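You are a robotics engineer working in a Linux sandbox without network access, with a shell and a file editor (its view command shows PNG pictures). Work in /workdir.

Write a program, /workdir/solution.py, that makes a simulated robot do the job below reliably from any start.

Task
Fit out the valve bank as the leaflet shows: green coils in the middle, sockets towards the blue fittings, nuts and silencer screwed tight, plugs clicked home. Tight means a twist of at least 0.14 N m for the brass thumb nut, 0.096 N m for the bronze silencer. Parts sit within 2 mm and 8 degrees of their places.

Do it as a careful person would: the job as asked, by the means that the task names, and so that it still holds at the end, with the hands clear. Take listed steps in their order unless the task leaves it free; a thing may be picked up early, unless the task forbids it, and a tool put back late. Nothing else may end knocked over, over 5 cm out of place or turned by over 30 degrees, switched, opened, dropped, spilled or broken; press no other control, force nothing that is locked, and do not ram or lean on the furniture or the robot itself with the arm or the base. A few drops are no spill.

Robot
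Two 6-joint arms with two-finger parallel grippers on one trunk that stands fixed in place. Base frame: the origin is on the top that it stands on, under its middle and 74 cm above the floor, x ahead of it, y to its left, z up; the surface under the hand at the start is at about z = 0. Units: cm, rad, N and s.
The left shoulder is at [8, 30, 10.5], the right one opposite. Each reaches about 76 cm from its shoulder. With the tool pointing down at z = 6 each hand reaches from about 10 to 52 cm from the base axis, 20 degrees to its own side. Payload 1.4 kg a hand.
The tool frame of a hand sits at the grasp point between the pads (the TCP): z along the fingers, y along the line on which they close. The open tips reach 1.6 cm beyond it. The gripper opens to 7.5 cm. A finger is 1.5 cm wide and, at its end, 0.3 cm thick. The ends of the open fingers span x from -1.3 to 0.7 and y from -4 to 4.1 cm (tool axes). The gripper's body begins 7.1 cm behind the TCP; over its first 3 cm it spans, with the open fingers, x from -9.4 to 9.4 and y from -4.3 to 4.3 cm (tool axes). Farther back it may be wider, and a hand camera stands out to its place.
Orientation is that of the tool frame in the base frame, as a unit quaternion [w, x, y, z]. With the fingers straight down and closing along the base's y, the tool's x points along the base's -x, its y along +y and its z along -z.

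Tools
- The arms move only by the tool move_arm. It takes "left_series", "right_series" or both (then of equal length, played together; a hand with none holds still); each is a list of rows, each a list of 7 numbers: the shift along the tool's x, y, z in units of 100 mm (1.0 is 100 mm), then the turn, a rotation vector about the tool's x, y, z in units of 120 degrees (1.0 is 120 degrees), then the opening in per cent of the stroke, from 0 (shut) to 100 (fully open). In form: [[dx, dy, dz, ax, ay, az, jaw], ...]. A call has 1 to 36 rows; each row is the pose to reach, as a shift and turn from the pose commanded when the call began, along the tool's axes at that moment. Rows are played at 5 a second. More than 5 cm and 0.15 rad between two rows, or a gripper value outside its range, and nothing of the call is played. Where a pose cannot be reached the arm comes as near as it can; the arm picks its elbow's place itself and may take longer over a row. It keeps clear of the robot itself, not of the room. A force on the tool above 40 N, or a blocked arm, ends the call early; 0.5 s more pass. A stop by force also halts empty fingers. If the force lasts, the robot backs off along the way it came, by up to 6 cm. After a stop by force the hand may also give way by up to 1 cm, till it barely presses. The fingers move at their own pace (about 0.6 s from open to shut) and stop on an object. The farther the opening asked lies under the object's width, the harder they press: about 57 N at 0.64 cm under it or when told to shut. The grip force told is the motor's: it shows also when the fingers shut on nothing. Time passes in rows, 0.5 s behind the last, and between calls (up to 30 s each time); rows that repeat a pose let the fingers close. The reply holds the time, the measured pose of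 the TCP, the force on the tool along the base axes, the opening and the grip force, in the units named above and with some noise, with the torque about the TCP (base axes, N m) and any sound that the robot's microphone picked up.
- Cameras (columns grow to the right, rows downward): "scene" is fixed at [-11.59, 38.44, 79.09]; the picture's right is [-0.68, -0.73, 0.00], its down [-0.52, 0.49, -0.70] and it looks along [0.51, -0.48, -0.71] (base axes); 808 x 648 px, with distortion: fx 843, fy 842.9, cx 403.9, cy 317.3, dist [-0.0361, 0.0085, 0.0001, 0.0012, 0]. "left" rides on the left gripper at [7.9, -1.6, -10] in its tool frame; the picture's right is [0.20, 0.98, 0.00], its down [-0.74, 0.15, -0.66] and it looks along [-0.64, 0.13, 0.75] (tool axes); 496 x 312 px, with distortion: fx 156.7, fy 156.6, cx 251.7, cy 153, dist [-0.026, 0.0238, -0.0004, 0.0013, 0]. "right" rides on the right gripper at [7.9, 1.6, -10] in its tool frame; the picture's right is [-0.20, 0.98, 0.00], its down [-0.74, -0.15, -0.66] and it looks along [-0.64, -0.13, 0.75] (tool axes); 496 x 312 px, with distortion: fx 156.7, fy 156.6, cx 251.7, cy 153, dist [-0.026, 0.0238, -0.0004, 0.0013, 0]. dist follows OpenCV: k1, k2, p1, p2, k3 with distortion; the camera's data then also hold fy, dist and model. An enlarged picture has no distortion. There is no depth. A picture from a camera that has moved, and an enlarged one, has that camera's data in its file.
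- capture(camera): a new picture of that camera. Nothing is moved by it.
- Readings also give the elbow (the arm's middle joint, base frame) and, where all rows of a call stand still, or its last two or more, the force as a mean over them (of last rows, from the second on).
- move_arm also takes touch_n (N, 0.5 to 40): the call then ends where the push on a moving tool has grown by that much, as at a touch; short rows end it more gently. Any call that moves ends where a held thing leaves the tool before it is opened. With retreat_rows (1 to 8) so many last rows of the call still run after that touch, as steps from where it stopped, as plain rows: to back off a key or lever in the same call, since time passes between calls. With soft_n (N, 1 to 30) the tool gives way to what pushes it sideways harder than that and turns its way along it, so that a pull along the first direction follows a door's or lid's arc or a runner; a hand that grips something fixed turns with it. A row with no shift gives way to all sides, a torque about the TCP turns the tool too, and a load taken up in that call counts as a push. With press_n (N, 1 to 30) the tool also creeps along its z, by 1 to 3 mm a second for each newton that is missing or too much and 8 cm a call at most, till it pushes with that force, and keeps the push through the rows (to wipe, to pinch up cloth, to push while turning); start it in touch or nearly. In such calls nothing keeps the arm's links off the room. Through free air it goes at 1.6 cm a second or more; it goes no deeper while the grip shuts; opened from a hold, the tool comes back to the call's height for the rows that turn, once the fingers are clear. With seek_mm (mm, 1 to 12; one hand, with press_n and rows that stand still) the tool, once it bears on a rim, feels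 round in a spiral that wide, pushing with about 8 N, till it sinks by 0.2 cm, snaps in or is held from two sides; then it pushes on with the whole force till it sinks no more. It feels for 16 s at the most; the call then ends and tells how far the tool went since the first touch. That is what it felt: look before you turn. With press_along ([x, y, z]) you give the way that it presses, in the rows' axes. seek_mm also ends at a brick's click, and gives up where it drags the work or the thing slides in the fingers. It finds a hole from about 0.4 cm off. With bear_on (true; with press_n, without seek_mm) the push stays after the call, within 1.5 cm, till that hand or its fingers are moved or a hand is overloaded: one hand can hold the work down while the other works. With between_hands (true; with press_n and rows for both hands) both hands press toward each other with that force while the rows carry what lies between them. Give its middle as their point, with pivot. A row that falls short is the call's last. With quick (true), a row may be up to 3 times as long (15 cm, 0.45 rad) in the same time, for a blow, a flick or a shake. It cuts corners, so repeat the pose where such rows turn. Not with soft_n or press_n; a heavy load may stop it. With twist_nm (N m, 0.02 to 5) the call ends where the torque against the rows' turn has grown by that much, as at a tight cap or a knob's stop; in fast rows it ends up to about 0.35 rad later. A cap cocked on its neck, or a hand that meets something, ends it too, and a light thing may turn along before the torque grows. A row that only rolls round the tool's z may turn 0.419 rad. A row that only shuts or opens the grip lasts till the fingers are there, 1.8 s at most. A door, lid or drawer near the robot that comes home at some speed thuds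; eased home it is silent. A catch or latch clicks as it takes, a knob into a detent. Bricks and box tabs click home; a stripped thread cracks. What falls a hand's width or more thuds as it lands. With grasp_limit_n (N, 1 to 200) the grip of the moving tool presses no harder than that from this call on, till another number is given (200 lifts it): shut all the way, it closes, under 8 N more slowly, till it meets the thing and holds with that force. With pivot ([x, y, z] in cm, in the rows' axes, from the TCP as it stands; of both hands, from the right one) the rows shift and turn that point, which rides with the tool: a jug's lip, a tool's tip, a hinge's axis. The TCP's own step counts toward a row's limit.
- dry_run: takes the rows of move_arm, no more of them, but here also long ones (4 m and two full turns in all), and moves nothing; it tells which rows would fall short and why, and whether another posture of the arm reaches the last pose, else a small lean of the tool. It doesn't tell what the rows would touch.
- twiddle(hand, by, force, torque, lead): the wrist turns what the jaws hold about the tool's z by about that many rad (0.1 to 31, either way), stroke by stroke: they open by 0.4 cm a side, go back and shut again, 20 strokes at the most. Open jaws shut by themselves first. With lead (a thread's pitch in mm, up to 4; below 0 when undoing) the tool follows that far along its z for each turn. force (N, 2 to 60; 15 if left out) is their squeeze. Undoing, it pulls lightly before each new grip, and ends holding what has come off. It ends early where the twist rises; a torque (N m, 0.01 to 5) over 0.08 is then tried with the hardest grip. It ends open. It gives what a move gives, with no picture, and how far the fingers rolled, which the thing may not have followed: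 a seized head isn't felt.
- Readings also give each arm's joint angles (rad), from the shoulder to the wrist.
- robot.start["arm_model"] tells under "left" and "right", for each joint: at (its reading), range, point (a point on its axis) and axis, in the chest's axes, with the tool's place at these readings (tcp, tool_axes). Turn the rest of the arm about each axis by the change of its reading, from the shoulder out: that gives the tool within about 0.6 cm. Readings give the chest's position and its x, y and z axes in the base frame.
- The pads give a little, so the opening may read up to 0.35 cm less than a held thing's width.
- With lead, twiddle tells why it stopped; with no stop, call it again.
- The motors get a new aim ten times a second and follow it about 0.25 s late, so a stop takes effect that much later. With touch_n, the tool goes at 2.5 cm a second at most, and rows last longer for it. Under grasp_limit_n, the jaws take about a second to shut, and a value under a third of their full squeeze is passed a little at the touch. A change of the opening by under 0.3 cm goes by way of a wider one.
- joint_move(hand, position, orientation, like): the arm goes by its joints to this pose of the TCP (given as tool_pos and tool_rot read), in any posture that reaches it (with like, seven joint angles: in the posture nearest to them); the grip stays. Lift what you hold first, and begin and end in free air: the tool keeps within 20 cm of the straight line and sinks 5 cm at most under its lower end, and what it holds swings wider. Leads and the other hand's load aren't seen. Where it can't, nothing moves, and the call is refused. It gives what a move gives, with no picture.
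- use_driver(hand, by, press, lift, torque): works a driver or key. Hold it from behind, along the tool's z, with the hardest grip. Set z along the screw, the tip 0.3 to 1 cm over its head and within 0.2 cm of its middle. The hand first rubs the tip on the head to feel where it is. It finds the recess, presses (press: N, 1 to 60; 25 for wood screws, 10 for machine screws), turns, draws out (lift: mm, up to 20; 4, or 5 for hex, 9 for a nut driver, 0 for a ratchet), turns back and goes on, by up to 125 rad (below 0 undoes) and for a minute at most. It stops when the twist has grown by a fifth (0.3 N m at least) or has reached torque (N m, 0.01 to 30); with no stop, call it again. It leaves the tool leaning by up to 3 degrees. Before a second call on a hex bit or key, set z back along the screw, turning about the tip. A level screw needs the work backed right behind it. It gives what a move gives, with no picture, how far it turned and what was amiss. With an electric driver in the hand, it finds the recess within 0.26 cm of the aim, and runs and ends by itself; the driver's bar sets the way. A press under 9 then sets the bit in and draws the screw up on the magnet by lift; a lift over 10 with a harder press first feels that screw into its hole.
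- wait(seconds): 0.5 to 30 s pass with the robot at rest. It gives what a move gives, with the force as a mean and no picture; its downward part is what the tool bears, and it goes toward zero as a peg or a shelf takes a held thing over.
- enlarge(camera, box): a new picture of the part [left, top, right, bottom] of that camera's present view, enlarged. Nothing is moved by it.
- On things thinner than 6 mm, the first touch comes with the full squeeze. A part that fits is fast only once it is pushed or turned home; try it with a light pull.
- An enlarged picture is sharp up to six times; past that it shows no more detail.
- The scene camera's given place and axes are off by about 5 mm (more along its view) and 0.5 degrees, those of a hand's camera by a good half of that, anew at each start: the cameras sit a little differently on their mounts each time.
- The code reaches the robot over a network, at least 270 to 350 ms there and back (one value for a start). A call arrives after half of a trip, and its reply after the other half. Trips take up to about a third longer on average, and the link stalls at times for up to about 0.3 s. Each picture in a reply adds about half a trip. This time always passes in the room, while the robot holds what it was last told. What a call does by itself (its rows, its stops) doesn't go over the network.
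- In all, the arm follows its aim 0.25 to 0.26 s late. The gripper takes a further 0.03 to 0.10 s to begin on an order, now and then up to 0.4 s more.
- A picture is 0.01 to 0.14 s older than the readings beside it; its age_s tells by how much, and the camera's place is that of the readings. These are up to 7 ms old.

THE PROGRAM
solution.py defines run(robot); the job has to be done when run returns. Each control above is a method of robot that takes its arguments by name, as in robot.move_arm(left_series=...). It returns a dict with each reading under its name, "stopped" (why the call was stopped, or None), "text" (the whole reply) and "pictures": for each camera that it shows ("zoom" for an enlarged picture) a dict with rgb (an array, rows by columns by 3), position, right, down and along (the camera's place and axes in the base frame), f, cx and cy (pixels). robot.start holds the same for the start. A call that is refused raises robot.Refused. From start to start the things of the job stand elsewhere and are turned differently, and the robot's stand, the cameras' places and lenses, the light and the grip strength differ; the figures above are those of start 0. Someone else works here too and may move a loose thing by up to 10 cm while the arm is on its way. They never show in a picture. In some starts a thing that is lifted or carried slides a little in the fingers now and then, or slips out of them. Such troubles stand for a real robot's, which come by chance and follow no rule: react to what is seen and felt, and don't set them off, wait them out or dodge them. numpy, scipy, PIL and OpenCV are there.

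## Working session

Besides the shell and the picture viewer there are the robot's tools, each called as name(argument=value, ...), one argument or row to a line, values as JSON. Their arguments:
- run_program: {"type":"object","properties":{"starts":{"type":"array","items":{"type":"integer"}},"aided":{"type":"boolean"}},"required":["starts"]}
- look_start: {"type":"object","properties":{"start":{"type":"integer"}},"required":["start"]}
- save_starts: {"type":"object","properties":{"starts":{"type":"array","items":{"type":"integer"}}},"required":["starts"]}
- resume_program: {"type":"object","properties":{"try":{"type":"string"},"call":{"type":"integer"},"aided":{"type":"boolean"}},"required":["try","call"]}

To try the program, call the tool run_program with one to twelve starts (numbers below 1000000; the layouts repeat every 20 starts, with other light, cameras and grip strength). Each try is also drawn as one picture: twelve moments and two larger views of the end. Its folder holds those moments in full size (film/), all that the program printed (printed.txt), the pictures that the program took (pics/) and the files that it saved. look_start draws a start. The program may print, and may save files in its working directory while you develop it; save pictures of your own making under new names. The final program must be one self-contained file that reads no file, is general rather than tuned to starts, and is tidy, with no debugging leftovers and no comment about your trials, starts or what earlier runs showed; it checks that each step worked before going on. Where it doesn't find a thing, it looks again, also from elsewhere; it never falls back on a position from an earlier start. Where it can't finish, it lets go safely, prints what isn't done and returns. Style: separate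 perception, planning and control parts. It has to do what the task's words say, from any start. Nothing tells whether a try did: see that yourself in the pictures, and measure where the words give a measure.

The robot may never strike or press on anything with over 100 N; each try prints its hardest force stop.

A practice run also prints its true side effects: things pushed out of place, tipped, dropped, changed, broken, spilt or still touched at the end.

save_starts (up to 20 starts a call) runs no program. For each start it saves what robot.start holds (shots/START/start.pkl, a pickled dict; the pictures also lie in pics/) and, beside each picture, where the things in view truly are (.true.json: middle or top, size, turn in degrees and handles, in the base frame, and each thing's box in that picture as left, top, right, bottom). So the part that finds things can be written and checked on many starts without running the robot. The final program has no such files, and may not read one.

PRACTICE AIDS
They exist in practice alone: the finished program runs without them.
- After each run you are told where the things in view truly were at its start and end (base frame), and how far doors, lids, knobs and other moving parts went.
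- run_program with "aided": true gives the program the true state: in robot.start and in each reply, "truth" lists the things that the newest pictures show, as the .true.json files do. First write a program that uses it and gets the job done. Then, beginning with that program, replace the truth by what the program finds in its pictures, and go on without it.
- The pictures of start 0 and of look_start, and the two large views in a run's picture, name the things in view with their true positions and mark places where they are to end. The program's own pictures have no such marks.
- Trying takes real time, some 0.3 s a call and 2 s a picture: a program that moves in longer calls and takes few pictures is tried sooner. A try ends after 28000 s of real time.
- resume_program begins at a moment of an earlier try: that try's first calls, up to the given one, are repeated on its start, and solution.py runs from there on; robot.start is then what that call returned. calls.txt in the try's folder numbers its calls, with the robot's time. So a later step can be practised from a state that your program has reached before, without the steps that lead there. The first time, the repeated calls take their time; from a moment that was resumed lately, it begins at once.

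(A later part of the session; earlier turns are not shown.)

```bash
cd /workdir/dev; ls -la; wc -l p*.py; cat build.sh; cat lg.sh; cat z_dev.py; cat x4.py
```

```text
total 2852
drwxr-xr-x 2 agent agent    4096 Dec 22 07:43 .
drwxr-xr-x 9 agent agent    4096 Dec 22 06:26 ..
-rw-r--r-- 1 agent agent    1012 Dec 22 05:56 an3.py
-rw-r--r-- 1 agent agent     692 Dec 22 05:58 an4.py
-rw-r--r-- 1 agent agent     718 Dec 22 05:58 an5.py
-rw-r--r-- 1 agent agent    2056 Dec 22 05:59 an6.py
-rw-r--r-- 1 agent agent    1268 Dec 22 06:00 an7.py
-rw-r--r-- 1 agent agent    2300 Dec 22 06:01 an8.py
-rw-r--r-- 1 agent agent    2699 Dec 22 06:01 an9.py
-rw-r--r-- 1 agent agent    1996 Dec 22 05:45 base.py
-rwxr-xr-x 1 agent agent     279 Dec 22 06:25 build.sh
-rw-r--r-- 1 agent agent 2297963 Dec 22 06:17 col.pkl
-rw-r--r-- 1 agent agent     127 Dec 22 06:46 ed.py
-rw-r--r-- 1 agent agent    1149 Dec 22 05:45 ex1.py
-rw-r--r-- 1 agent agent    1073 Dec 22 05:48 ex2.py
-rw-r--r-- 1 agent agent    2077 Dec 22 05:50 ex3.py
-rw-r--r-- 1 agent agent    1712 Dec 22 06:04 ex4.py
-rwxr-xr-x 1 agent agent     177 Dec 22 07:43 lg.sh
-rw-r--r-- 1 agent agent    2582 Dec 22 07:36 lib.py
-rw-r--r-- 1 agent agent   16056 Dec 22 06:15 loc8.pkl
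-rw-r--r-- 1 agent agent  316890 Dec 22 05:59 man.pkl
-rw-r--r-- 1 agent agent    2261 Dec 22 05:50 meas.py
-rw-r--r-- 1 agent agent    3369 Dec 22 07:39 p0_geom.py
-rw-r--r-- 1 agent agent    6437 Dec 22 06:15 p1_shape.py
-rw-r--r-- 1 agent agent    9046 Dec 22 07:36 p1b_things.py
-rw-r--r-- 1 agent agent   10312 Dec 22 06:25 p2_fit.py
-rw-r--r-- 1 agent agent   10702 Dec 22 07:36 p3_recognise.py
-rw-r--r-- 1 agent agent    6978 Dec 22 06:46 p4_arm.py
-rw-r--r-- 1 agent agent   10447 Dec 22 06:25 p5_scene.py
-rw-r--r-- 1 agent agent   16815 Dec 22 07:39 p6_plan.py
-rw-r--r-- 1 agent agent    4939 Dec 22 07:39 p7_control.py
-rw-r--r-- 1 agent agent   13388 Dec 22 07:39 p8_job.py
-rw-r--r-- 1 agent agent    7102 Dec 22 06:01 par.py
-rw-r--r-- 1 agent agent     522 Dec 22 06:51 pv.py
-rw-r--r-- 1 agent agent     461 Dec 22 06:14 t1.py
-rw-r--r-- 1 agent agent     606 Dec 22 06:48 t10.py
-rw-r--r-- 1 agent agent    1219 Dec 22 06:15 t2.py
-rw-r--r-- 1 agent agent    2068 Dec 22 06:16 t3.py
-rw-r--r-- 1 agent agent    2956 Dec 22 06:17 t4.py
-rw-r--r-- 1 agent agent    1945 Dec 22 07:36 t5.py
-rw-r--r-- 1 agent agent     933 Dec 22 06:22 t6.py
-rw-r--r-- 1 agent agent     866 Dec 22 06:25 t7.py
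-rw-r--r-- 1 agent agent     433 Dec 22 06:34 t8.py
-rw-r--r-- 1 agent agent     274 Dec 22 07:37 t9.py
-rw-r--r-- 1 agent agent   10793 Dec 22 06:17 views8.pkl
-rw-r--r-- 1 agent agent    1678 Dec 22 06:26 x1.py
-rw-r--r-- 1 agent agent    1530 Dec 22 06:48 x2.py
-rw-r--r-- 1 agent agent    1855 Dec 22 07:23 x3.py
-rw-r--r-- 1 agent agent     424 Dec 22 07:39 x4.py
-rw-r--r-- 1 agent agent    6037 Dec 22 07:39 z_dev.py
   114 p0_geom.py
   122 p1_shape.py
   188 p1b_things.py
   191 p2_fit.py
   186 p3_recognise.py
   128 p4_arm.py
   183 p5_scene.py
   296 p6_plan.py
   105 p7_control.py
   274 p8_job.py
   116 par.py
     8 pv.py
  1911 total
#!/bin/bash
# build.sh [extra files]: concatenates the parts into solution.py
cd /workdir/dev; cat p0_geom.py p1_shape.py p1b_things.py p2_fit.py p3_recognise.py p4_arm.py p5_scene.py p6_plan.py p7_control.py p8_job.py "$@" > ../solution.py; python3 -m py_compile ../solution.py
#!/bin/bash
# lg.sh RUN [extra grep -v pattern]
sed 's/array//g; s/np.float64//g; s/  */ /g' /workdir/runs/$1/log.txt | grep -v "locate .* True\|STATE${2:+\\|$2}" | cut -c1-200


# ---- development only
import pickle, time, traceback, zlib, base64
np.set_printoptions(precision=2, suppress=True, linewidth=200)
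LOG = {'calls': [], 'close': [], 'truth': {}, 'marks': []}
OUT = open('log.txt', 'w')
def say(*a): print('%d %.0f' % (len(LOG['calls']), LOG.get('t', 0)), *a, file=OUT, flush=True)
class Spy:
    def __init__(s, r): s.r = r; s.start = r.start; s.Refused = r.Refused; s.npic = 0
    def __getattr__(s, n):
        def f(**k):
            r = getattr(s.r, n)(**k); LOG['t'] = r.get('t', LOG.get('t', 0))
            LOG['calls'].append((n, k, {a: b for a, b in r.items() if a != 'pictures'}))
            if 'truth' in r: LOG['truth'] = r['truth']
            if r.get('stopped') or 'press_n' in k or (n != 'enlarge' and words(r)): say('  >', n, {a: b for a, b in k.items() if 'series' not in a}, '|', (r.get('stopped') or '').replace('; the commanded pose is now the measured one', ''), '|', words(r))
            return r
        return f
def words(r):
    return ' / '.join(l for l in r['text'].split('\n') if l.strip() and 'joints allow' not in l and not l.startswith('stopped') and not any(l.startswith(p) for p in ('left_', 'right_', 'chest', 't:')))[:400]
def tag(sh):
    for k in KINDS:
        if sh is k.shape: return k.name
    return 'board' if sh is BOARD_SHAPE else round(2 * abs(sh.solids[0][0][0, 1]), 2)
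def spy_closeup(cls):
    init, rec = Closeup.__init__, cls.recognise
    def recognise(s, kinds, expected=None):
        t = time.process_time(); r = rec(s, kinds, expected); P = s.picture
        LOG['close'].append(dict(call=len(LOG['calls']), cls=cls.__name__, jpg=cv2.imencode('.jpg', P.rgb, [1, 96])[1], focal=P.focal, centre=P.centre, args=s.args, hiders=[(tag(a), b, c) for a, b, c in s.hiders],
            kinds=[k.name for k in kinds], expected=expected and expected.frame, result=(r.kind.name, r.frame, r.sure, r.support), truth=LOG['truth']))
        e = gap(r.frame, expected.frame) if expected else None
        say(cls.__name__, len(LOG['close']) - 1, r.kind.name, r.sure, r.middle, 'tilt %.0f' % (angle_between(r.frame[:3, 2], Z) / DEG), np.array(getattr(r, 'note', 0)), ('moved', r.middle - expected.middle, e[3:] / DEG) if expected else '')
        return r
    cls.recognise = recognise
_init = Closeup.__init__
def init(s, picture, camera, white, place, half, hiders): s.args = (camera, white, place, half); _init(s, picture, camera, white, place, half, hiders)
Closeup.__init__ = init; spy_closeup(Closeup); spy_closeup(HeldCloseup)
_locate = Eye.locate
def locate(s, pictures):
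    ok = _locate(s, pictures); a, n, e = s.note; say('locate', s.arm.side, ok, '%.2f' % a, n, e[:3], e[3:] / DEG, 'at', s.arm.tool[:3, 3]); return ok
Eye.locate = locate
_play = Arm.play
def play(s, aims, **o):
    q0 = s.joints; a0 = s.aim; r = _play(s, aims, **o); LOG['marks'].append((len(LOG['calls']), s.side, q0, s.linkage.solve(np.array([a0, *aims])), s.joints, s.tool, r[s.side + '_wrist_force'], s.width)); return r
Arm.play = play
def dev(main):
    def run(robot):
        t = time.process_time()
        try: main(Spy(robot))
        except BaseException as e:
            say(traceback.format_exc()); print(traceback.format_exc()[-600:])
        say('cpu', time.process_time() - t); pickle.dump(LOG, open('log.pkl', 'wb'))
    return run
KN = {k.name: k for k in KINDS}
def pk(p): return p and (p.kind.name, p.frame)
def upk(p): return p and Part(KN[p[0]], p[1])
def save(job, name):
    sc = job.scene
    st = dict(call=len(LOG['calls']), loose=[pk(p) for p in sc.loose], fitted=[pk(p) for p in sc.fitted], leaflet=sc.leaflet, bare=np.packbits(sc.bare), posts=sc.posts, start=LOG['start'], site=LOG.get('site', 0), done=[s.name for s in job.done],
              arms=[dict(cal={k: v for k, v in vars(a.calibration).items() if k != 'linkage'}, arm=dict(read=a.read, posture=a.posture, aim=a.aim, opening=a.opening, width=a.width, parked=a.parked), held=pk(a.held),
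                         eye={k: getattr(a.eye, k) for k in ('told_mount', 'mount', 'white', 'size', 'located')}) for a in job.arms])
    LOG.setdefault('states', {})[name] = st; say('STATE', name); pickle.dump(LOG['states'], open('states.pkl', 'wb'))
def keep_start(robot): LOG['start'] = {k: v for k, v in robot.start.items() if k not in ('pictures', 'truth', 'text')}
def restore(robot, st):
    job = Job.__new__(Job); job.robot = robot; sc = job.scene = Scene(); LOG['start'] = st['start']
    sc.loose, sc.fitted = [upk(p) for p in st['loose']], [upk(p) for p in st['fitted']]
    sc.leaflet, sc.leaflet_found, sc.posts = st['leaflet'], True, st['posts']; sc.bare = np.unpackbits(st['bare']).reshape(MAP_SIZE) > 0
    job.arms = []; job.started = {}; job.done = [s for s in STEPS if s.name in st.get('done', [])]
    for side, s in zip(('left', 'right'), st['arms']):
        a = Arm.__new__(Arm); a.robot, a.side, a.failures = robot, side, []; a.linkage = Linkage(st['start'], side); a.calibration = Calibration(a.linkage, np.eye(4))
        vars(a.calibration).update(s['cal']); vars(a).update(s['arm']); a.held = upk(s['held'])
        a.eye = Eye.__new__(Eye); vars(a.eye).update(s['eye'], robot=robot, arm=a, scene=sc); job.arms.append(a)
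    return job
def true_of(job, kind, place):
    """the true middle, in the site frame, of the part of this kind nearest to the place"""
    T = LOG['truth'] or []
    for t in T:
        if t['name'] == 'valve board': LOG['site'] = np.array([t['centre'][0] - 5.5, t['centre'][1], 0])
        if t['name'] == 'valve manifold': LOG['site'] = np.array([t['centre'][0] + .2, t['centre'][1], 0]) if 'site' not in LOG else LOG['site']
    c = [(np.array(t['centre']) - LOG.get('site', 0), t['tilt'], t['yaw']) for t in T if t['name'].split()[-1] == kind.name.split()[-1]]
    return min(c, key=lambda t: norm(t[0] - place), default=None)
def resume(robot, run, name):
    st = pickle.load(open(f'/workdir/runs/{run}/states.pkl', 'rb'))[name]; job = restore(robot, st); LOG['truth'] = robot.start.get('truth')
    LOG['site'] = st.get('site', 0); return job
@dev
def run(robot):
    job = resume(robot, '009_start14', 'coil 4'); LOG['site'] = np.array([30.4, 2.5, 0.]); job.done = STEPS[:4]
    for arm in job.arms: arm.posture = None
    for arm in job.arms: arm.take(robot.wait(seconds=.5)); arm.anchor()
    for step in (STEPS[10], STEPS[12], STEPS[7], STEPS[8]):
        for _ in range(3):
            if step not in job.done: job.fit(step); save(job, '%s %d' % (step.name, _))
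```

```bash
cd /workdir/dev; cat p0_geom.py p1_shape.py p1b_things.py
```

```text
"""Fits out the valve bank: four coils, four thumb nuts, four plugs and the silencer, in the leaflet's order.

The file has five parts: geometry, shapes, perception, planning and control. Lengths are in cm, angles in rad,
and a pose is a 4 x 4 matrix.
"""
import contextlib
import functools
import itertools

import cv2
import numpy as np
from scipy.spatial import ConvexHull
from scipy.spatial.transform import Rotation

cv2.setNumThreads(1)

# ======================================================================================================================
# Geometry
# ======================================================================================================================

DEG = np.pi / 180
X, Y, Z = np.eye(3)


def turn(vector):
    """The rotation matrix of a rotation vector."""
    return cv2.Rodrigues(np.asarray(vector, float))[0]


def turn_vector(rotation):
    return Rotation.from_matrix(rotation).as_rotvec()


def pose(rotation=np.eye(3), place=(0, 0, 0)):
    result = np.eye(4)
    result[:3, :3], result[:3, 3] = rotation, place
    return result


def shift(x=0.0, y=0.0, z=0.0):
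    return pose(place=(x, y, z))


def spin(vector):
    return pose(turn(vector))


def inverse(frame):
    return pose(frame[:3, :3].T, -frame[:3, :3].T @ frame[:3, 3])


def apply(frame, points):
    return np.asarray(points, float) @ frame[:3, :3].T + frame[:3, 3]


def nudge(frame, step):
    """The frame shifted by step[:3] and turned about its own origin by step[3:], both along the outer axes."""
    return pose(turn(step[3:]) @ frame[:3, :3], frame[:3, 3] + step[:3])


def gap(to, start):
    """The step for which nudge(start, step) is `to`."""
    return np.r_[to[:3, 3] - start[:3, 3], turn_vector(to[:3, :3] @ start[:3, :3].T)]


def norm(vector):
    return float(np.linalg.norm(vector))


def unit(vectors):
    return vectors / np.maximum(np.linalg.norm(vectors, axis=-1, keepdims=True), 1e-9)


def angle_between(a, b):
    return float(np.arccos(np.clip(unit(a) @ unit(b), -1, 1)))


def swing(a, b):
    """The smallest rotation that takes direction a to direction b."""
    axis = np.cross(a, b)
    if norm(axis) < 1e-6:
        axis = np.cross(a, X if abs(a[0]) < 0.9 else Y)
    return turn(unit(axis) * angle_between(a, b))


def heading(direction):
    return float(np.arctan2(direction[1], direction[0]))


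def wrap(angle, period=2 * np.pi):
    return (angle + period / 2) % period - period / 2


def spread(places, turns, axes=np.eye(3)):
    """The information matrix of a pose with these standard deviations (cm, degrees) along the given axes."""
    basis = np.kron(np.eye(2), axes)
    return basis @ np.diag(np.r_[np.ones(3) * places, np.ones(3) * turns * DEG] ** -2.0) @ basis.T




def axis_spins(axis, angles):
    """Poses that are turned about one of the coordinate axes (0, 1 or 2), one for each angle."""
    result = np.zeros(np.shape(angles) + (4, 4))
    a, b = (axis + 1) % 3, (axis + 2) % 3
    result[..., axis, axis] = result[..., 3, 3] = 1
    result[..., a, a] = result[..., b, b] = np.cos(angles)
    result[..., b, a], result[..., a, b] = np.sin(angles), -np.sin(angles)
    return result


def carry(frames, points):
    """The points as placed by each of the frames: an array of frames by points by 3."""
    return np.swapaxes(frames[..., :3, :3] @ points.T + frames[..., :3, 3:], -1, -2)
# ======================================================================================================================
# Shapes
# ======================================================================================================================

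class Shape:
    """A rigid thing: convex solids that fill and hide, and the lines on it that a camera sees."""

    def __init__(self, spacing):
        self.spacing = spacing
        self.solids = []    # (corners, planes, colour)
        self.marks = []     # flat patches of another colour: (outline, normal, colour)
        self.limbs = []     # samples of turned surfaces: centre, axis, radius, slope
        self.points, self.tangents = [], []

    def solid(self, corners, colour=None):
        corners = np.asarray(corners, float)
        planes = np.unique(ConvexHull(corners).equations.round(5), axis=0)
        self.solids.append((corners, planes, colour))

    def line(self, start, end, spacing=None):
        start, end = np.asarray(start, float), np.asarray(end, float)
        count = max(2, round(norm(end - start) / (spacing or self.spacing)))
        for fraction in (np.arange(count) + 1.0) / (count + 1):
            self.points.append(start + fraction * (end - start))
            self.tangents.append(unit(end - start))

    def loop(self, corners, spacing=None):
        for start, end in zip(corners, np.roll(corners, -1, axis=0)):
            self.line(start, end, spacing)

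    def circle(self, radius, height, frame=np.eye(4)):
        outline = ring(radius, height, int(np.clip(round(2 * np.pi * radius / self.spacing), 12, 40)))
        self.points.extend(apply(frame, outline))
        self.tangents.extend(unit(np.cross(Z, outline)) @ frame[:3, :3].T)

    def prism(self, lower, upper, colour=None, lines="lower upper sides", spacing=None):
        self.solid(np.vstack([lower, upper]), colour)
        if "lower" in lines:
            self.loop(lower, spacing)
        if "upper" in lines:
            self.loop(upper, spacing)
        if "sides" in lines:
            for start, end in zip(lower, upper):
                self.line(start, end, spacing)

    def turned(self, profile, colour=None, circles=(), frame=np.eye(4)):
        """A convex body of revolution about the frame's z, from its (radius, height) profile."""
        self.solid(apply(frame, np.vstack([ring(radius, height, 14) for radius, height in profile])), colour)
        for index in circles:
            self.circle(*profile[index], frame)
        for (r0, h0), (r1, h1) in zip(profile, profile[1:]):
            count = int((h1 - h0) / min(self.spacing, 0.2))
            for fraction in (np.arange(count) + 1.0) / (count + 1):
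                centre = apply(frame, Z * (h0 + fraction * (h1 - h0)))
                self.limbs.append(np.r_[centre, frame[:3, 2], r0 + fraction * (r1 - r0), (r1 - r0) / (h1 - h0)])

    def mark(self, outline, normal, colour, lines=True):
        self.marks.append((np.asarray(outline, float), np.asarray(normal, float), colour))
        if lines:
            self.loop(outline)

    def spot(self, radius, height, normal, colour):
        self.mark(ring(radius, height, 10), normal, colour, lines=False)
        self.circle(radius, height)

    def finish(self):
        self.points, self.tangents = np.reshape(self.points, (-1, 3)), np.reshape(self.tangents, (-1, 3))
        self.limbs = np.reshape(self.limbs, (-1, 8))
        self.corners = np.vstack([corners for corners, _, _ in self.solids])
        self.planes = np.vstack([planes for _, planes, _ in self.solids])
        self.firsts = np.cumsum([0] + [len(planes) for _, planes, _ in self.solids[:-1]])
        self.middle = (self.corners.min(axis=0) + self.corners.max(axis=0)) / 2
        self.radius = np.linalg.norm(self.corners - self.middle, axis=1).max()
        return self

    def outline(self, eye):
        """All line samples, with those where the turned surfaces curve away from an eye at this place."""
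        centre, axis, radius, slope = self.limbs[:, :3], self.limbs[:, 3:6], self.limbs[:, 6:7], self.limbs[:, 7:]
        along = np.sum((eye - centre) * axis, axis=1, keepdims=True)
        across = eye - centre - along * axis
        cosine = np.clip((radius + slope * along) / np.linalg.norm(across, axis=1, keepdims=True), -1, 1)
        points, tangents = [self.points], [self.tangents]
        for side in (-1, 1):
            out = cosine * unit(across) + side * np.sqrt(1 - cosine ** 2) * np.cross(axis, unit(across))
            points.append(centre + radius * out * (np.abs(cosine) < 1))
            tangents.append(unit(axis + slope * out))
        return np.vstack(points), np.vstack(tangents)

    def hides(self, eye, points, margin=-0.025):
        """Which points lie, for this eye, in or behind the solids grown by the margin."""
        room = (margin - self.planes[:, 3] - self.planes[:, :3] @ eye).astype(np.float32)
        rate = (points - eye).astype(np.float32) @ self.planes[:, :3].T.astype(np.float32)
        reach = room / np.where(np.abs(rate) < 1e-6, np.float32(1e-6), rate)
        enters = np.maximum.reduceat(np.where(rate <= -1e-6, reach, np.float32(0)), self.firsts, axis=1)
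        leaves = np.minimum.reduceat(np.where(rate > -1e-6, reach, np.float32(1)), self.firsts, axis=1)
        return (np.maximum(enters, 0) < np.minimum(leaves, 1)).any(axis=1)

    def patches(self, eye):
        """The convex patches that an eye at this place sees, with their colours, the farthest first."""
        solids = sorted(self.solids, key=lambda solid: -norm(solid[0].mean(axis=0) - eye))
        marks = [(outline, colour) for outline, normal, colour in self.marks if (eye - outline[0]) @ normal > 0]
        return [(corners, colour) for corners, _, colour in solids] + marks

    def distance(self, points):
        """How far points are from the solids, at the least; negative inside."""
        heights = points @ self.planes[:, :3].T + self.planes[:, 3]
        return np.maximum.reduceat(heights, self.firsts, axis=1).min(axis=1)


def ring(radius, height, count):
    angles = np.arange(count) * 2 * np.pi / count
    return np.c_[radius * np.cos(angles), radius * np.sin(angles), np.full(count, float(height))]


def rectangle(x0, x1, y0, y1, z):
    return np.array([[x0, y0, z], [x1, y0, z], [x1, y1, z], [x0, y1, z]], float)


def square(half, z, x=0.0, y=0.0):
    return rectangle(x - half, x + half, y - half, y + half, z)




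MAT, BOARD, PALE, BLACK, GREEN, ORANGE, BRASS, BRONZE, GREY = range(9)

# The site frame lies on the table under the manifold's middle, with x away from the blue fittings.
BOARD_TOP, BLOCK_TOP = 1.5, 3.99
BOARD_EDGES = (-7.5, 18.4, -27.4, 27.4)
STEMS = [shift(1.725, y, BLOCK_TOP) for y in (10.4, 5.2, 0.0, -5.2)]
STEM_HEIGHT = 4.04
PORT = shift(1.70, -10.59, BLOCK_TOP)
RING = shift(12.03, -20.0, BOARD_TOP)
COIL_HEIGHT = 2.98
SOCKET = shift(-3.21, 0, 0.5)
SOCKET_RIM = 1.44


def board_shape():
    """The board with the manifold and the empty holders."""
    shape = Shape(0.25)
    shape.prism(rectangle(*BOARD_EDGES, 0), rectangle(*BOARD_EDGES, BOARD_TOP), BOARD, "upper", 1.0)
    shape.loop(rectangle(-6.99, -5.58, -4.51, 4.51, BOARD_TOP), 0.4)
    frame, block = (-4.61, 4.61, -13.86, 13.86), (-3.75, 3.75, -12.98, 12.98)
    shape.prism(rectangle(*frame, BOARD_TOP), rectangle(*frame, 2.64), PALE, "upper", 0.8)
    shape.prism(rectangle(*block, BOARD_TOP), rectangle(*block, BLOCK_TOP), PALE, "upper", 0.52)
    shape.loop(rectangle(-2.58, -1.37, -12.43, -8.41, BLOCK_TOP))
    shape.circle(0.507, 0, PORT)
    for stem in STEMS:
        shape.turned([(0.496, 0), (0.496, 2.85)], PALE, [0], stem)
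        shape.turned([(0.388, 3.0), (0.388, 3.92), (0.287, STEM_HEIGHT)], BRASS, [2], stem)
        for y in stem[1, 3] + np.array([-1.73, 1.73]):
            foot, ridge = rectangle(-2.09, -0.87, y - 0.18, y + 0.18, BLOCK_TOP), rectangle(-2.09, -0.87, y, y, 4.35)
            shape.prism(foot, ridge, PALE, "")
            for start, end in (foot[:2], foot[2:], foot[::3], (foot[1], ridge[1]), (foot[2], ridge[2])):
                shape.line(start, end)
        fitting = shift(-3.75, stem[1, 3], 3.36) @ spin(-Y * 90 * DEG)
        shape.turned([(0.55, 0), (0.55, 0.96)], PALE, [], fitting)
        shape.turned([(0.5, 0.96), (0.5, 1.35)], PALE, [0, 1], fitting)
        shape.circle(0.31, 1.35, fitting)
    for x, y in itertools.product((-3.0, 3.5), (-19.0, -25.0)):
        shape.prism(square(1.19, BOARD_TOP, x, y), square(1.19, 2.3, x, y), PALE, "upper", 0.4)
        shape.loop(square(0.79, 2.3, x, y), 0.4)
    shape.turned([(1.1, 0), (1.1, 0.8)], PALE, [1], RING)
    shape.circle(0.535, 0.8, RING)
    for x, y in itertools.product((1.0, 12.5), (18.5, 25.0)):
        shape.turned([(0.38, 0), (0.38, 0.4)], PALE, [1], shift(x, y, BOARD_TOP))
    for y in (-9.0, -3.0, 3.0, 9.0):
        shape.turned([(0.28, 0), (0.28, 0.4)], PALE, [1], shift(12.0, y, BOARD_TOP))
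    return shape.finish()


def stems_shape():
    shape = Shape(1.0)
    for stem in STEMS:
        shape.turned([(0.5, 2.7), (0.5, STEM_HEIGHT + 0.1)], BRASS, [], stem)
    return shape.finish()


def coil_shape(colour):
    """A coil, from the foot of its bore, with its socket towards -x."""
    shape = Shape(0.2)
    x, floor = SOCKET[0, 3], SOCKET[2, 3]
    shape.prism(rectangle(-1.7, 1.67, -1.48, 1.48, 0), rectangle(-1.7, 1.67, -1.48, 1.48, COIL_HEIGHT), colour)
    foot, brim = rectangle(-4.7, -1.7, -1.48, 1.48, 0), rectangle(-4.7, -1.7, -1.48, 1.48, 1.34)
    rim, pocket = square(1.43, SOCKET_RIM, x), square(0.77, 1.2, x)
    for ends in ([0, 1], [1, 2], [2, 3], [3, 0]):
        shape.solid(np.vstack([level[ends] for level in (foot, brim, rim, pocket, square(0.77, 0, x))]), colour)
    shape.solid(np.vstack([square(0.77, 0, x), square(0.77, floor, x)]), colour)
    for level in (foot, brim, rim, pocket):
        shape.loop(level)
    for corner in (0, 3):
        shape.line(foot[corner], brim[corner])
    shape.spot(0.945, COIL_HEIGHT, Z, GREY)
    shape.spot(0.546, COIL_HEIGHT, Z, BLACK)
    shape.spot(0.546, 0, -Z, BLACK)
    for side in (-1, 1):
        shape.mark(rectangle(-1.19, 1.19, 1.0, 2.05, side * 1.48)[:, [0, 2, 1]], side * Y, GREY)
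    return shape.finish()


def plug_shape():
    shape = Shape(0.16)
    shape.prism(square(1.01, 0.8), square(1.01, 3.3), ORANGE)
    shape.prism(square(0.735, 0.23), square(0.735, 0.8), BLACK, "lower sides")
    shape.prism(square(0.52, 0), square(0.735, 0.23), BLACK, "lower")
    shape.turned([(0.28, 3.3), (0.28, 3.4)], PALE, [1])
    return shape.finish()


def nut_shape():
    shape = Shape(0.16)
    shape.turned([(1.085, 0), (1.085, 1.15), (0.78, 1.4)], BRASS, [0, 1, 2])
    shape.spot(0.44, 0, -Z, BLACK)
    return shape.finish()


def silencer_shape():
    shape = Shape(0.16)
    shape.turned([(0.37, 0), (0.48, 0.12), (0.48, 0.8)], BRASS, [0])
    shape.prism(ring(1.04, 0.8, 6), ring(1.04, 1.6, 6), BRASS)
    shape.turned([(0.81, 1.6), (0.81, 3.38), (0.66, 3.6)], BRONZE, [0, 2])
    return shape.finish()


def leaflet_shape():
    """The leaflet, from the middle of its foot; it leans towards +x."""
    shape = Shape(0.8)
    foot = np.array([[0, -21.0, 0], [0, 21.0, 0]])
    face = np.vstack([foot, foot[::-1] + 29.7 * turn(Y * 27 * DEG) @ Z])
    shape.solid(np.vstack([face, face + 0.2 * X]), PALE)
    shape.loop(face)
    return shape.finish()


def finger_sections(width, side):
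    """Three cross sections of a finger in the tool frame, from its tip up."""
    sections = []
    for z, thickness in ((1.587, 0.279), (-1.28, 0.644), (-6.26, 2.41)):
        share = (1.587 - z) / 7.85
        inside = width / 2 + 0.17 * share
        sections.append(rectangle(0.693 + 0.34 * share, -0.604 - 5.9 * share, side * inside, side * (inside + thickness), z))
    return sections


@functools.lru_cache(maxsize=None)
def gripper_shape(width):
    """The fingers at this opening and the body behind them, in the tool frame."""
    shape = Shape(0.2)
    for side in (-1, 1):
        tip, middle, top = finger_sections(width, side)
        shape.prism(tip, middle, BLACK, "sides", 0.25)
        shape.prism(middle, top, BLACK, "sides", 0.3)
        shape.loop(tip, 0.11)
        shape.line(top[0], top[3], 0.3)
    shape.prism(rectangle(-9.4, 1.2, -5.2, 5.2, -6.3), rectangle(-9.4, 1.2, -5.2, 5.2, -10), BLACK, "")
    shape.prism(rectangle(-9.0, -0.6, -3.6, 3.6, -10), rectangle(-13.0, -0.6, -3.6, 3.6, -20), BLACK, "")
    return shape.finish()


def ground(points):
    """The height of the table, the board or the manifold under these points."""
    x, y = points[..., 0], points[..., 1]
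    on_board = (x > BOARD_EDGES[0]) & (x < BOARD_EDGES[1]) & (y > BOARD_EDGES[2]) & (y < BOARD_EDGES[3])
    return np.where((np.abs(x) < 3.75) & (np.abs(y) < 12.98), BLOCK_TOP, np.where(on_board, BOARD_TOP, 0.0))


class Kind:
    """A kind of part.

    `rests` are the directions in its own frame that can point up while it lies on a flat surface, the upright one
    first. It looks the same after 1 / `folds` of a turn about its z. Each of its `holds` is the line along which
    the jaws close, its width there, the point to grip, and the ways in which the fingertips may stand to that
    point: how far past it, and how far towards the camera.
    """

    def __init__(self, name, shape, colours, count, folds, rests, holds):
        self.name, self.shape, self.colours, self.count = name, shape, colours, count
        self.folds, self.rests, self.holds = folds, rests, holds
        self.copies = axis_spins(2, np.arange(folds) * 2 * np.pi / folds)

    def turned_up(self, up, step):
        """The rotations that point this direction of it up, `step` apart round the vertical."""
        period = 2 * np.pi / self.folds if abs(up[2]) > 0.5 else 2 * np.pi
        return [turn(Z * yaw) @ swing(up, Z) for yaw in np.arange(0, period - 1e-3, step)]

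    def lean(self, frame):
        """By what angle it is off lying flat."""
        if self.folds > 4:
            return min(abs(angle_between(frame[2, :3], Z) - angle_between(up, Z)) for up in self.rests)
        return min(angle_between((frame @ copy)[2, :3], up) for copy in self.copies for up in self.rests)

    def set_down(self, rotation, place):
        """Its pose when it is lowered to the ground, so turned, with its middle over this place."""
        frame = pose(rotation, np.r_[place[:2], 0] - rotation @ self.shape.middle)
        points = apply(frame, self.shape.corners)
        return shift(z=np.max(ground(points * 0.9 + 0.1 * np.r_[place[:2], 0]) - points[:, 2])) @ frame


COIL_HOLDS = [(Y, 2.96, (-0.2, 0, 1.9), [(0.9, 0)]), (X, 3.37, (0, 0, 2.6), [(0.8, 0), (0.45, 0)]),
              (Z, 2.98, (0.2, 0, 1.49), [(0.9, 0)])]
BLACK_COIL = Kind("black coil", coil_shape(BLACK), [BLACK], 2, 1, [Z, Y, -Y, -Z, -X], COIL_HOLDS)
GREEN_COIL = Kind("green coil", coil_shape(GREEN), [GREEN], 2, 1, [Z, Y, -Y, -Z, -X], COIL_HOLDS)
PLUG = Kind("plug", plug_shape(), [ORANGE], 4, 4, [Z, X, -Z],
            [(Y, 2.05, (0, 0, 2.4), [(1.0, 0.35), (0.65, 0), (0.35, 0)])])
NUT = Kind("nut", nut_shape(), [BRASS], 4, 24, [Z, X, -Z], [(Y, 2.17, (0, 0, 0.75), [(0.5, 0), (0.3, 0), (0.1, 0)])])
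SILENCER = Kind("silencer", silencer_shape(), [BRASS, BRONZE], 1, 24, [Z, unit(Y - 0.07 * Z), -Z],
                [(Y, 1.62, (0, 0, 2.75), [(0.85, 0), (0.5, 0), (0.15, 0)])])
KINDS = [BLACK_COIL, GREEN_COIL, PLUG, NUT, SILENCER]
BOARD_SHAPE, STEMS_SHAPE, LEAFLET_SHAPE = board_shape(), stems_shape(), leaflet_shape()
```

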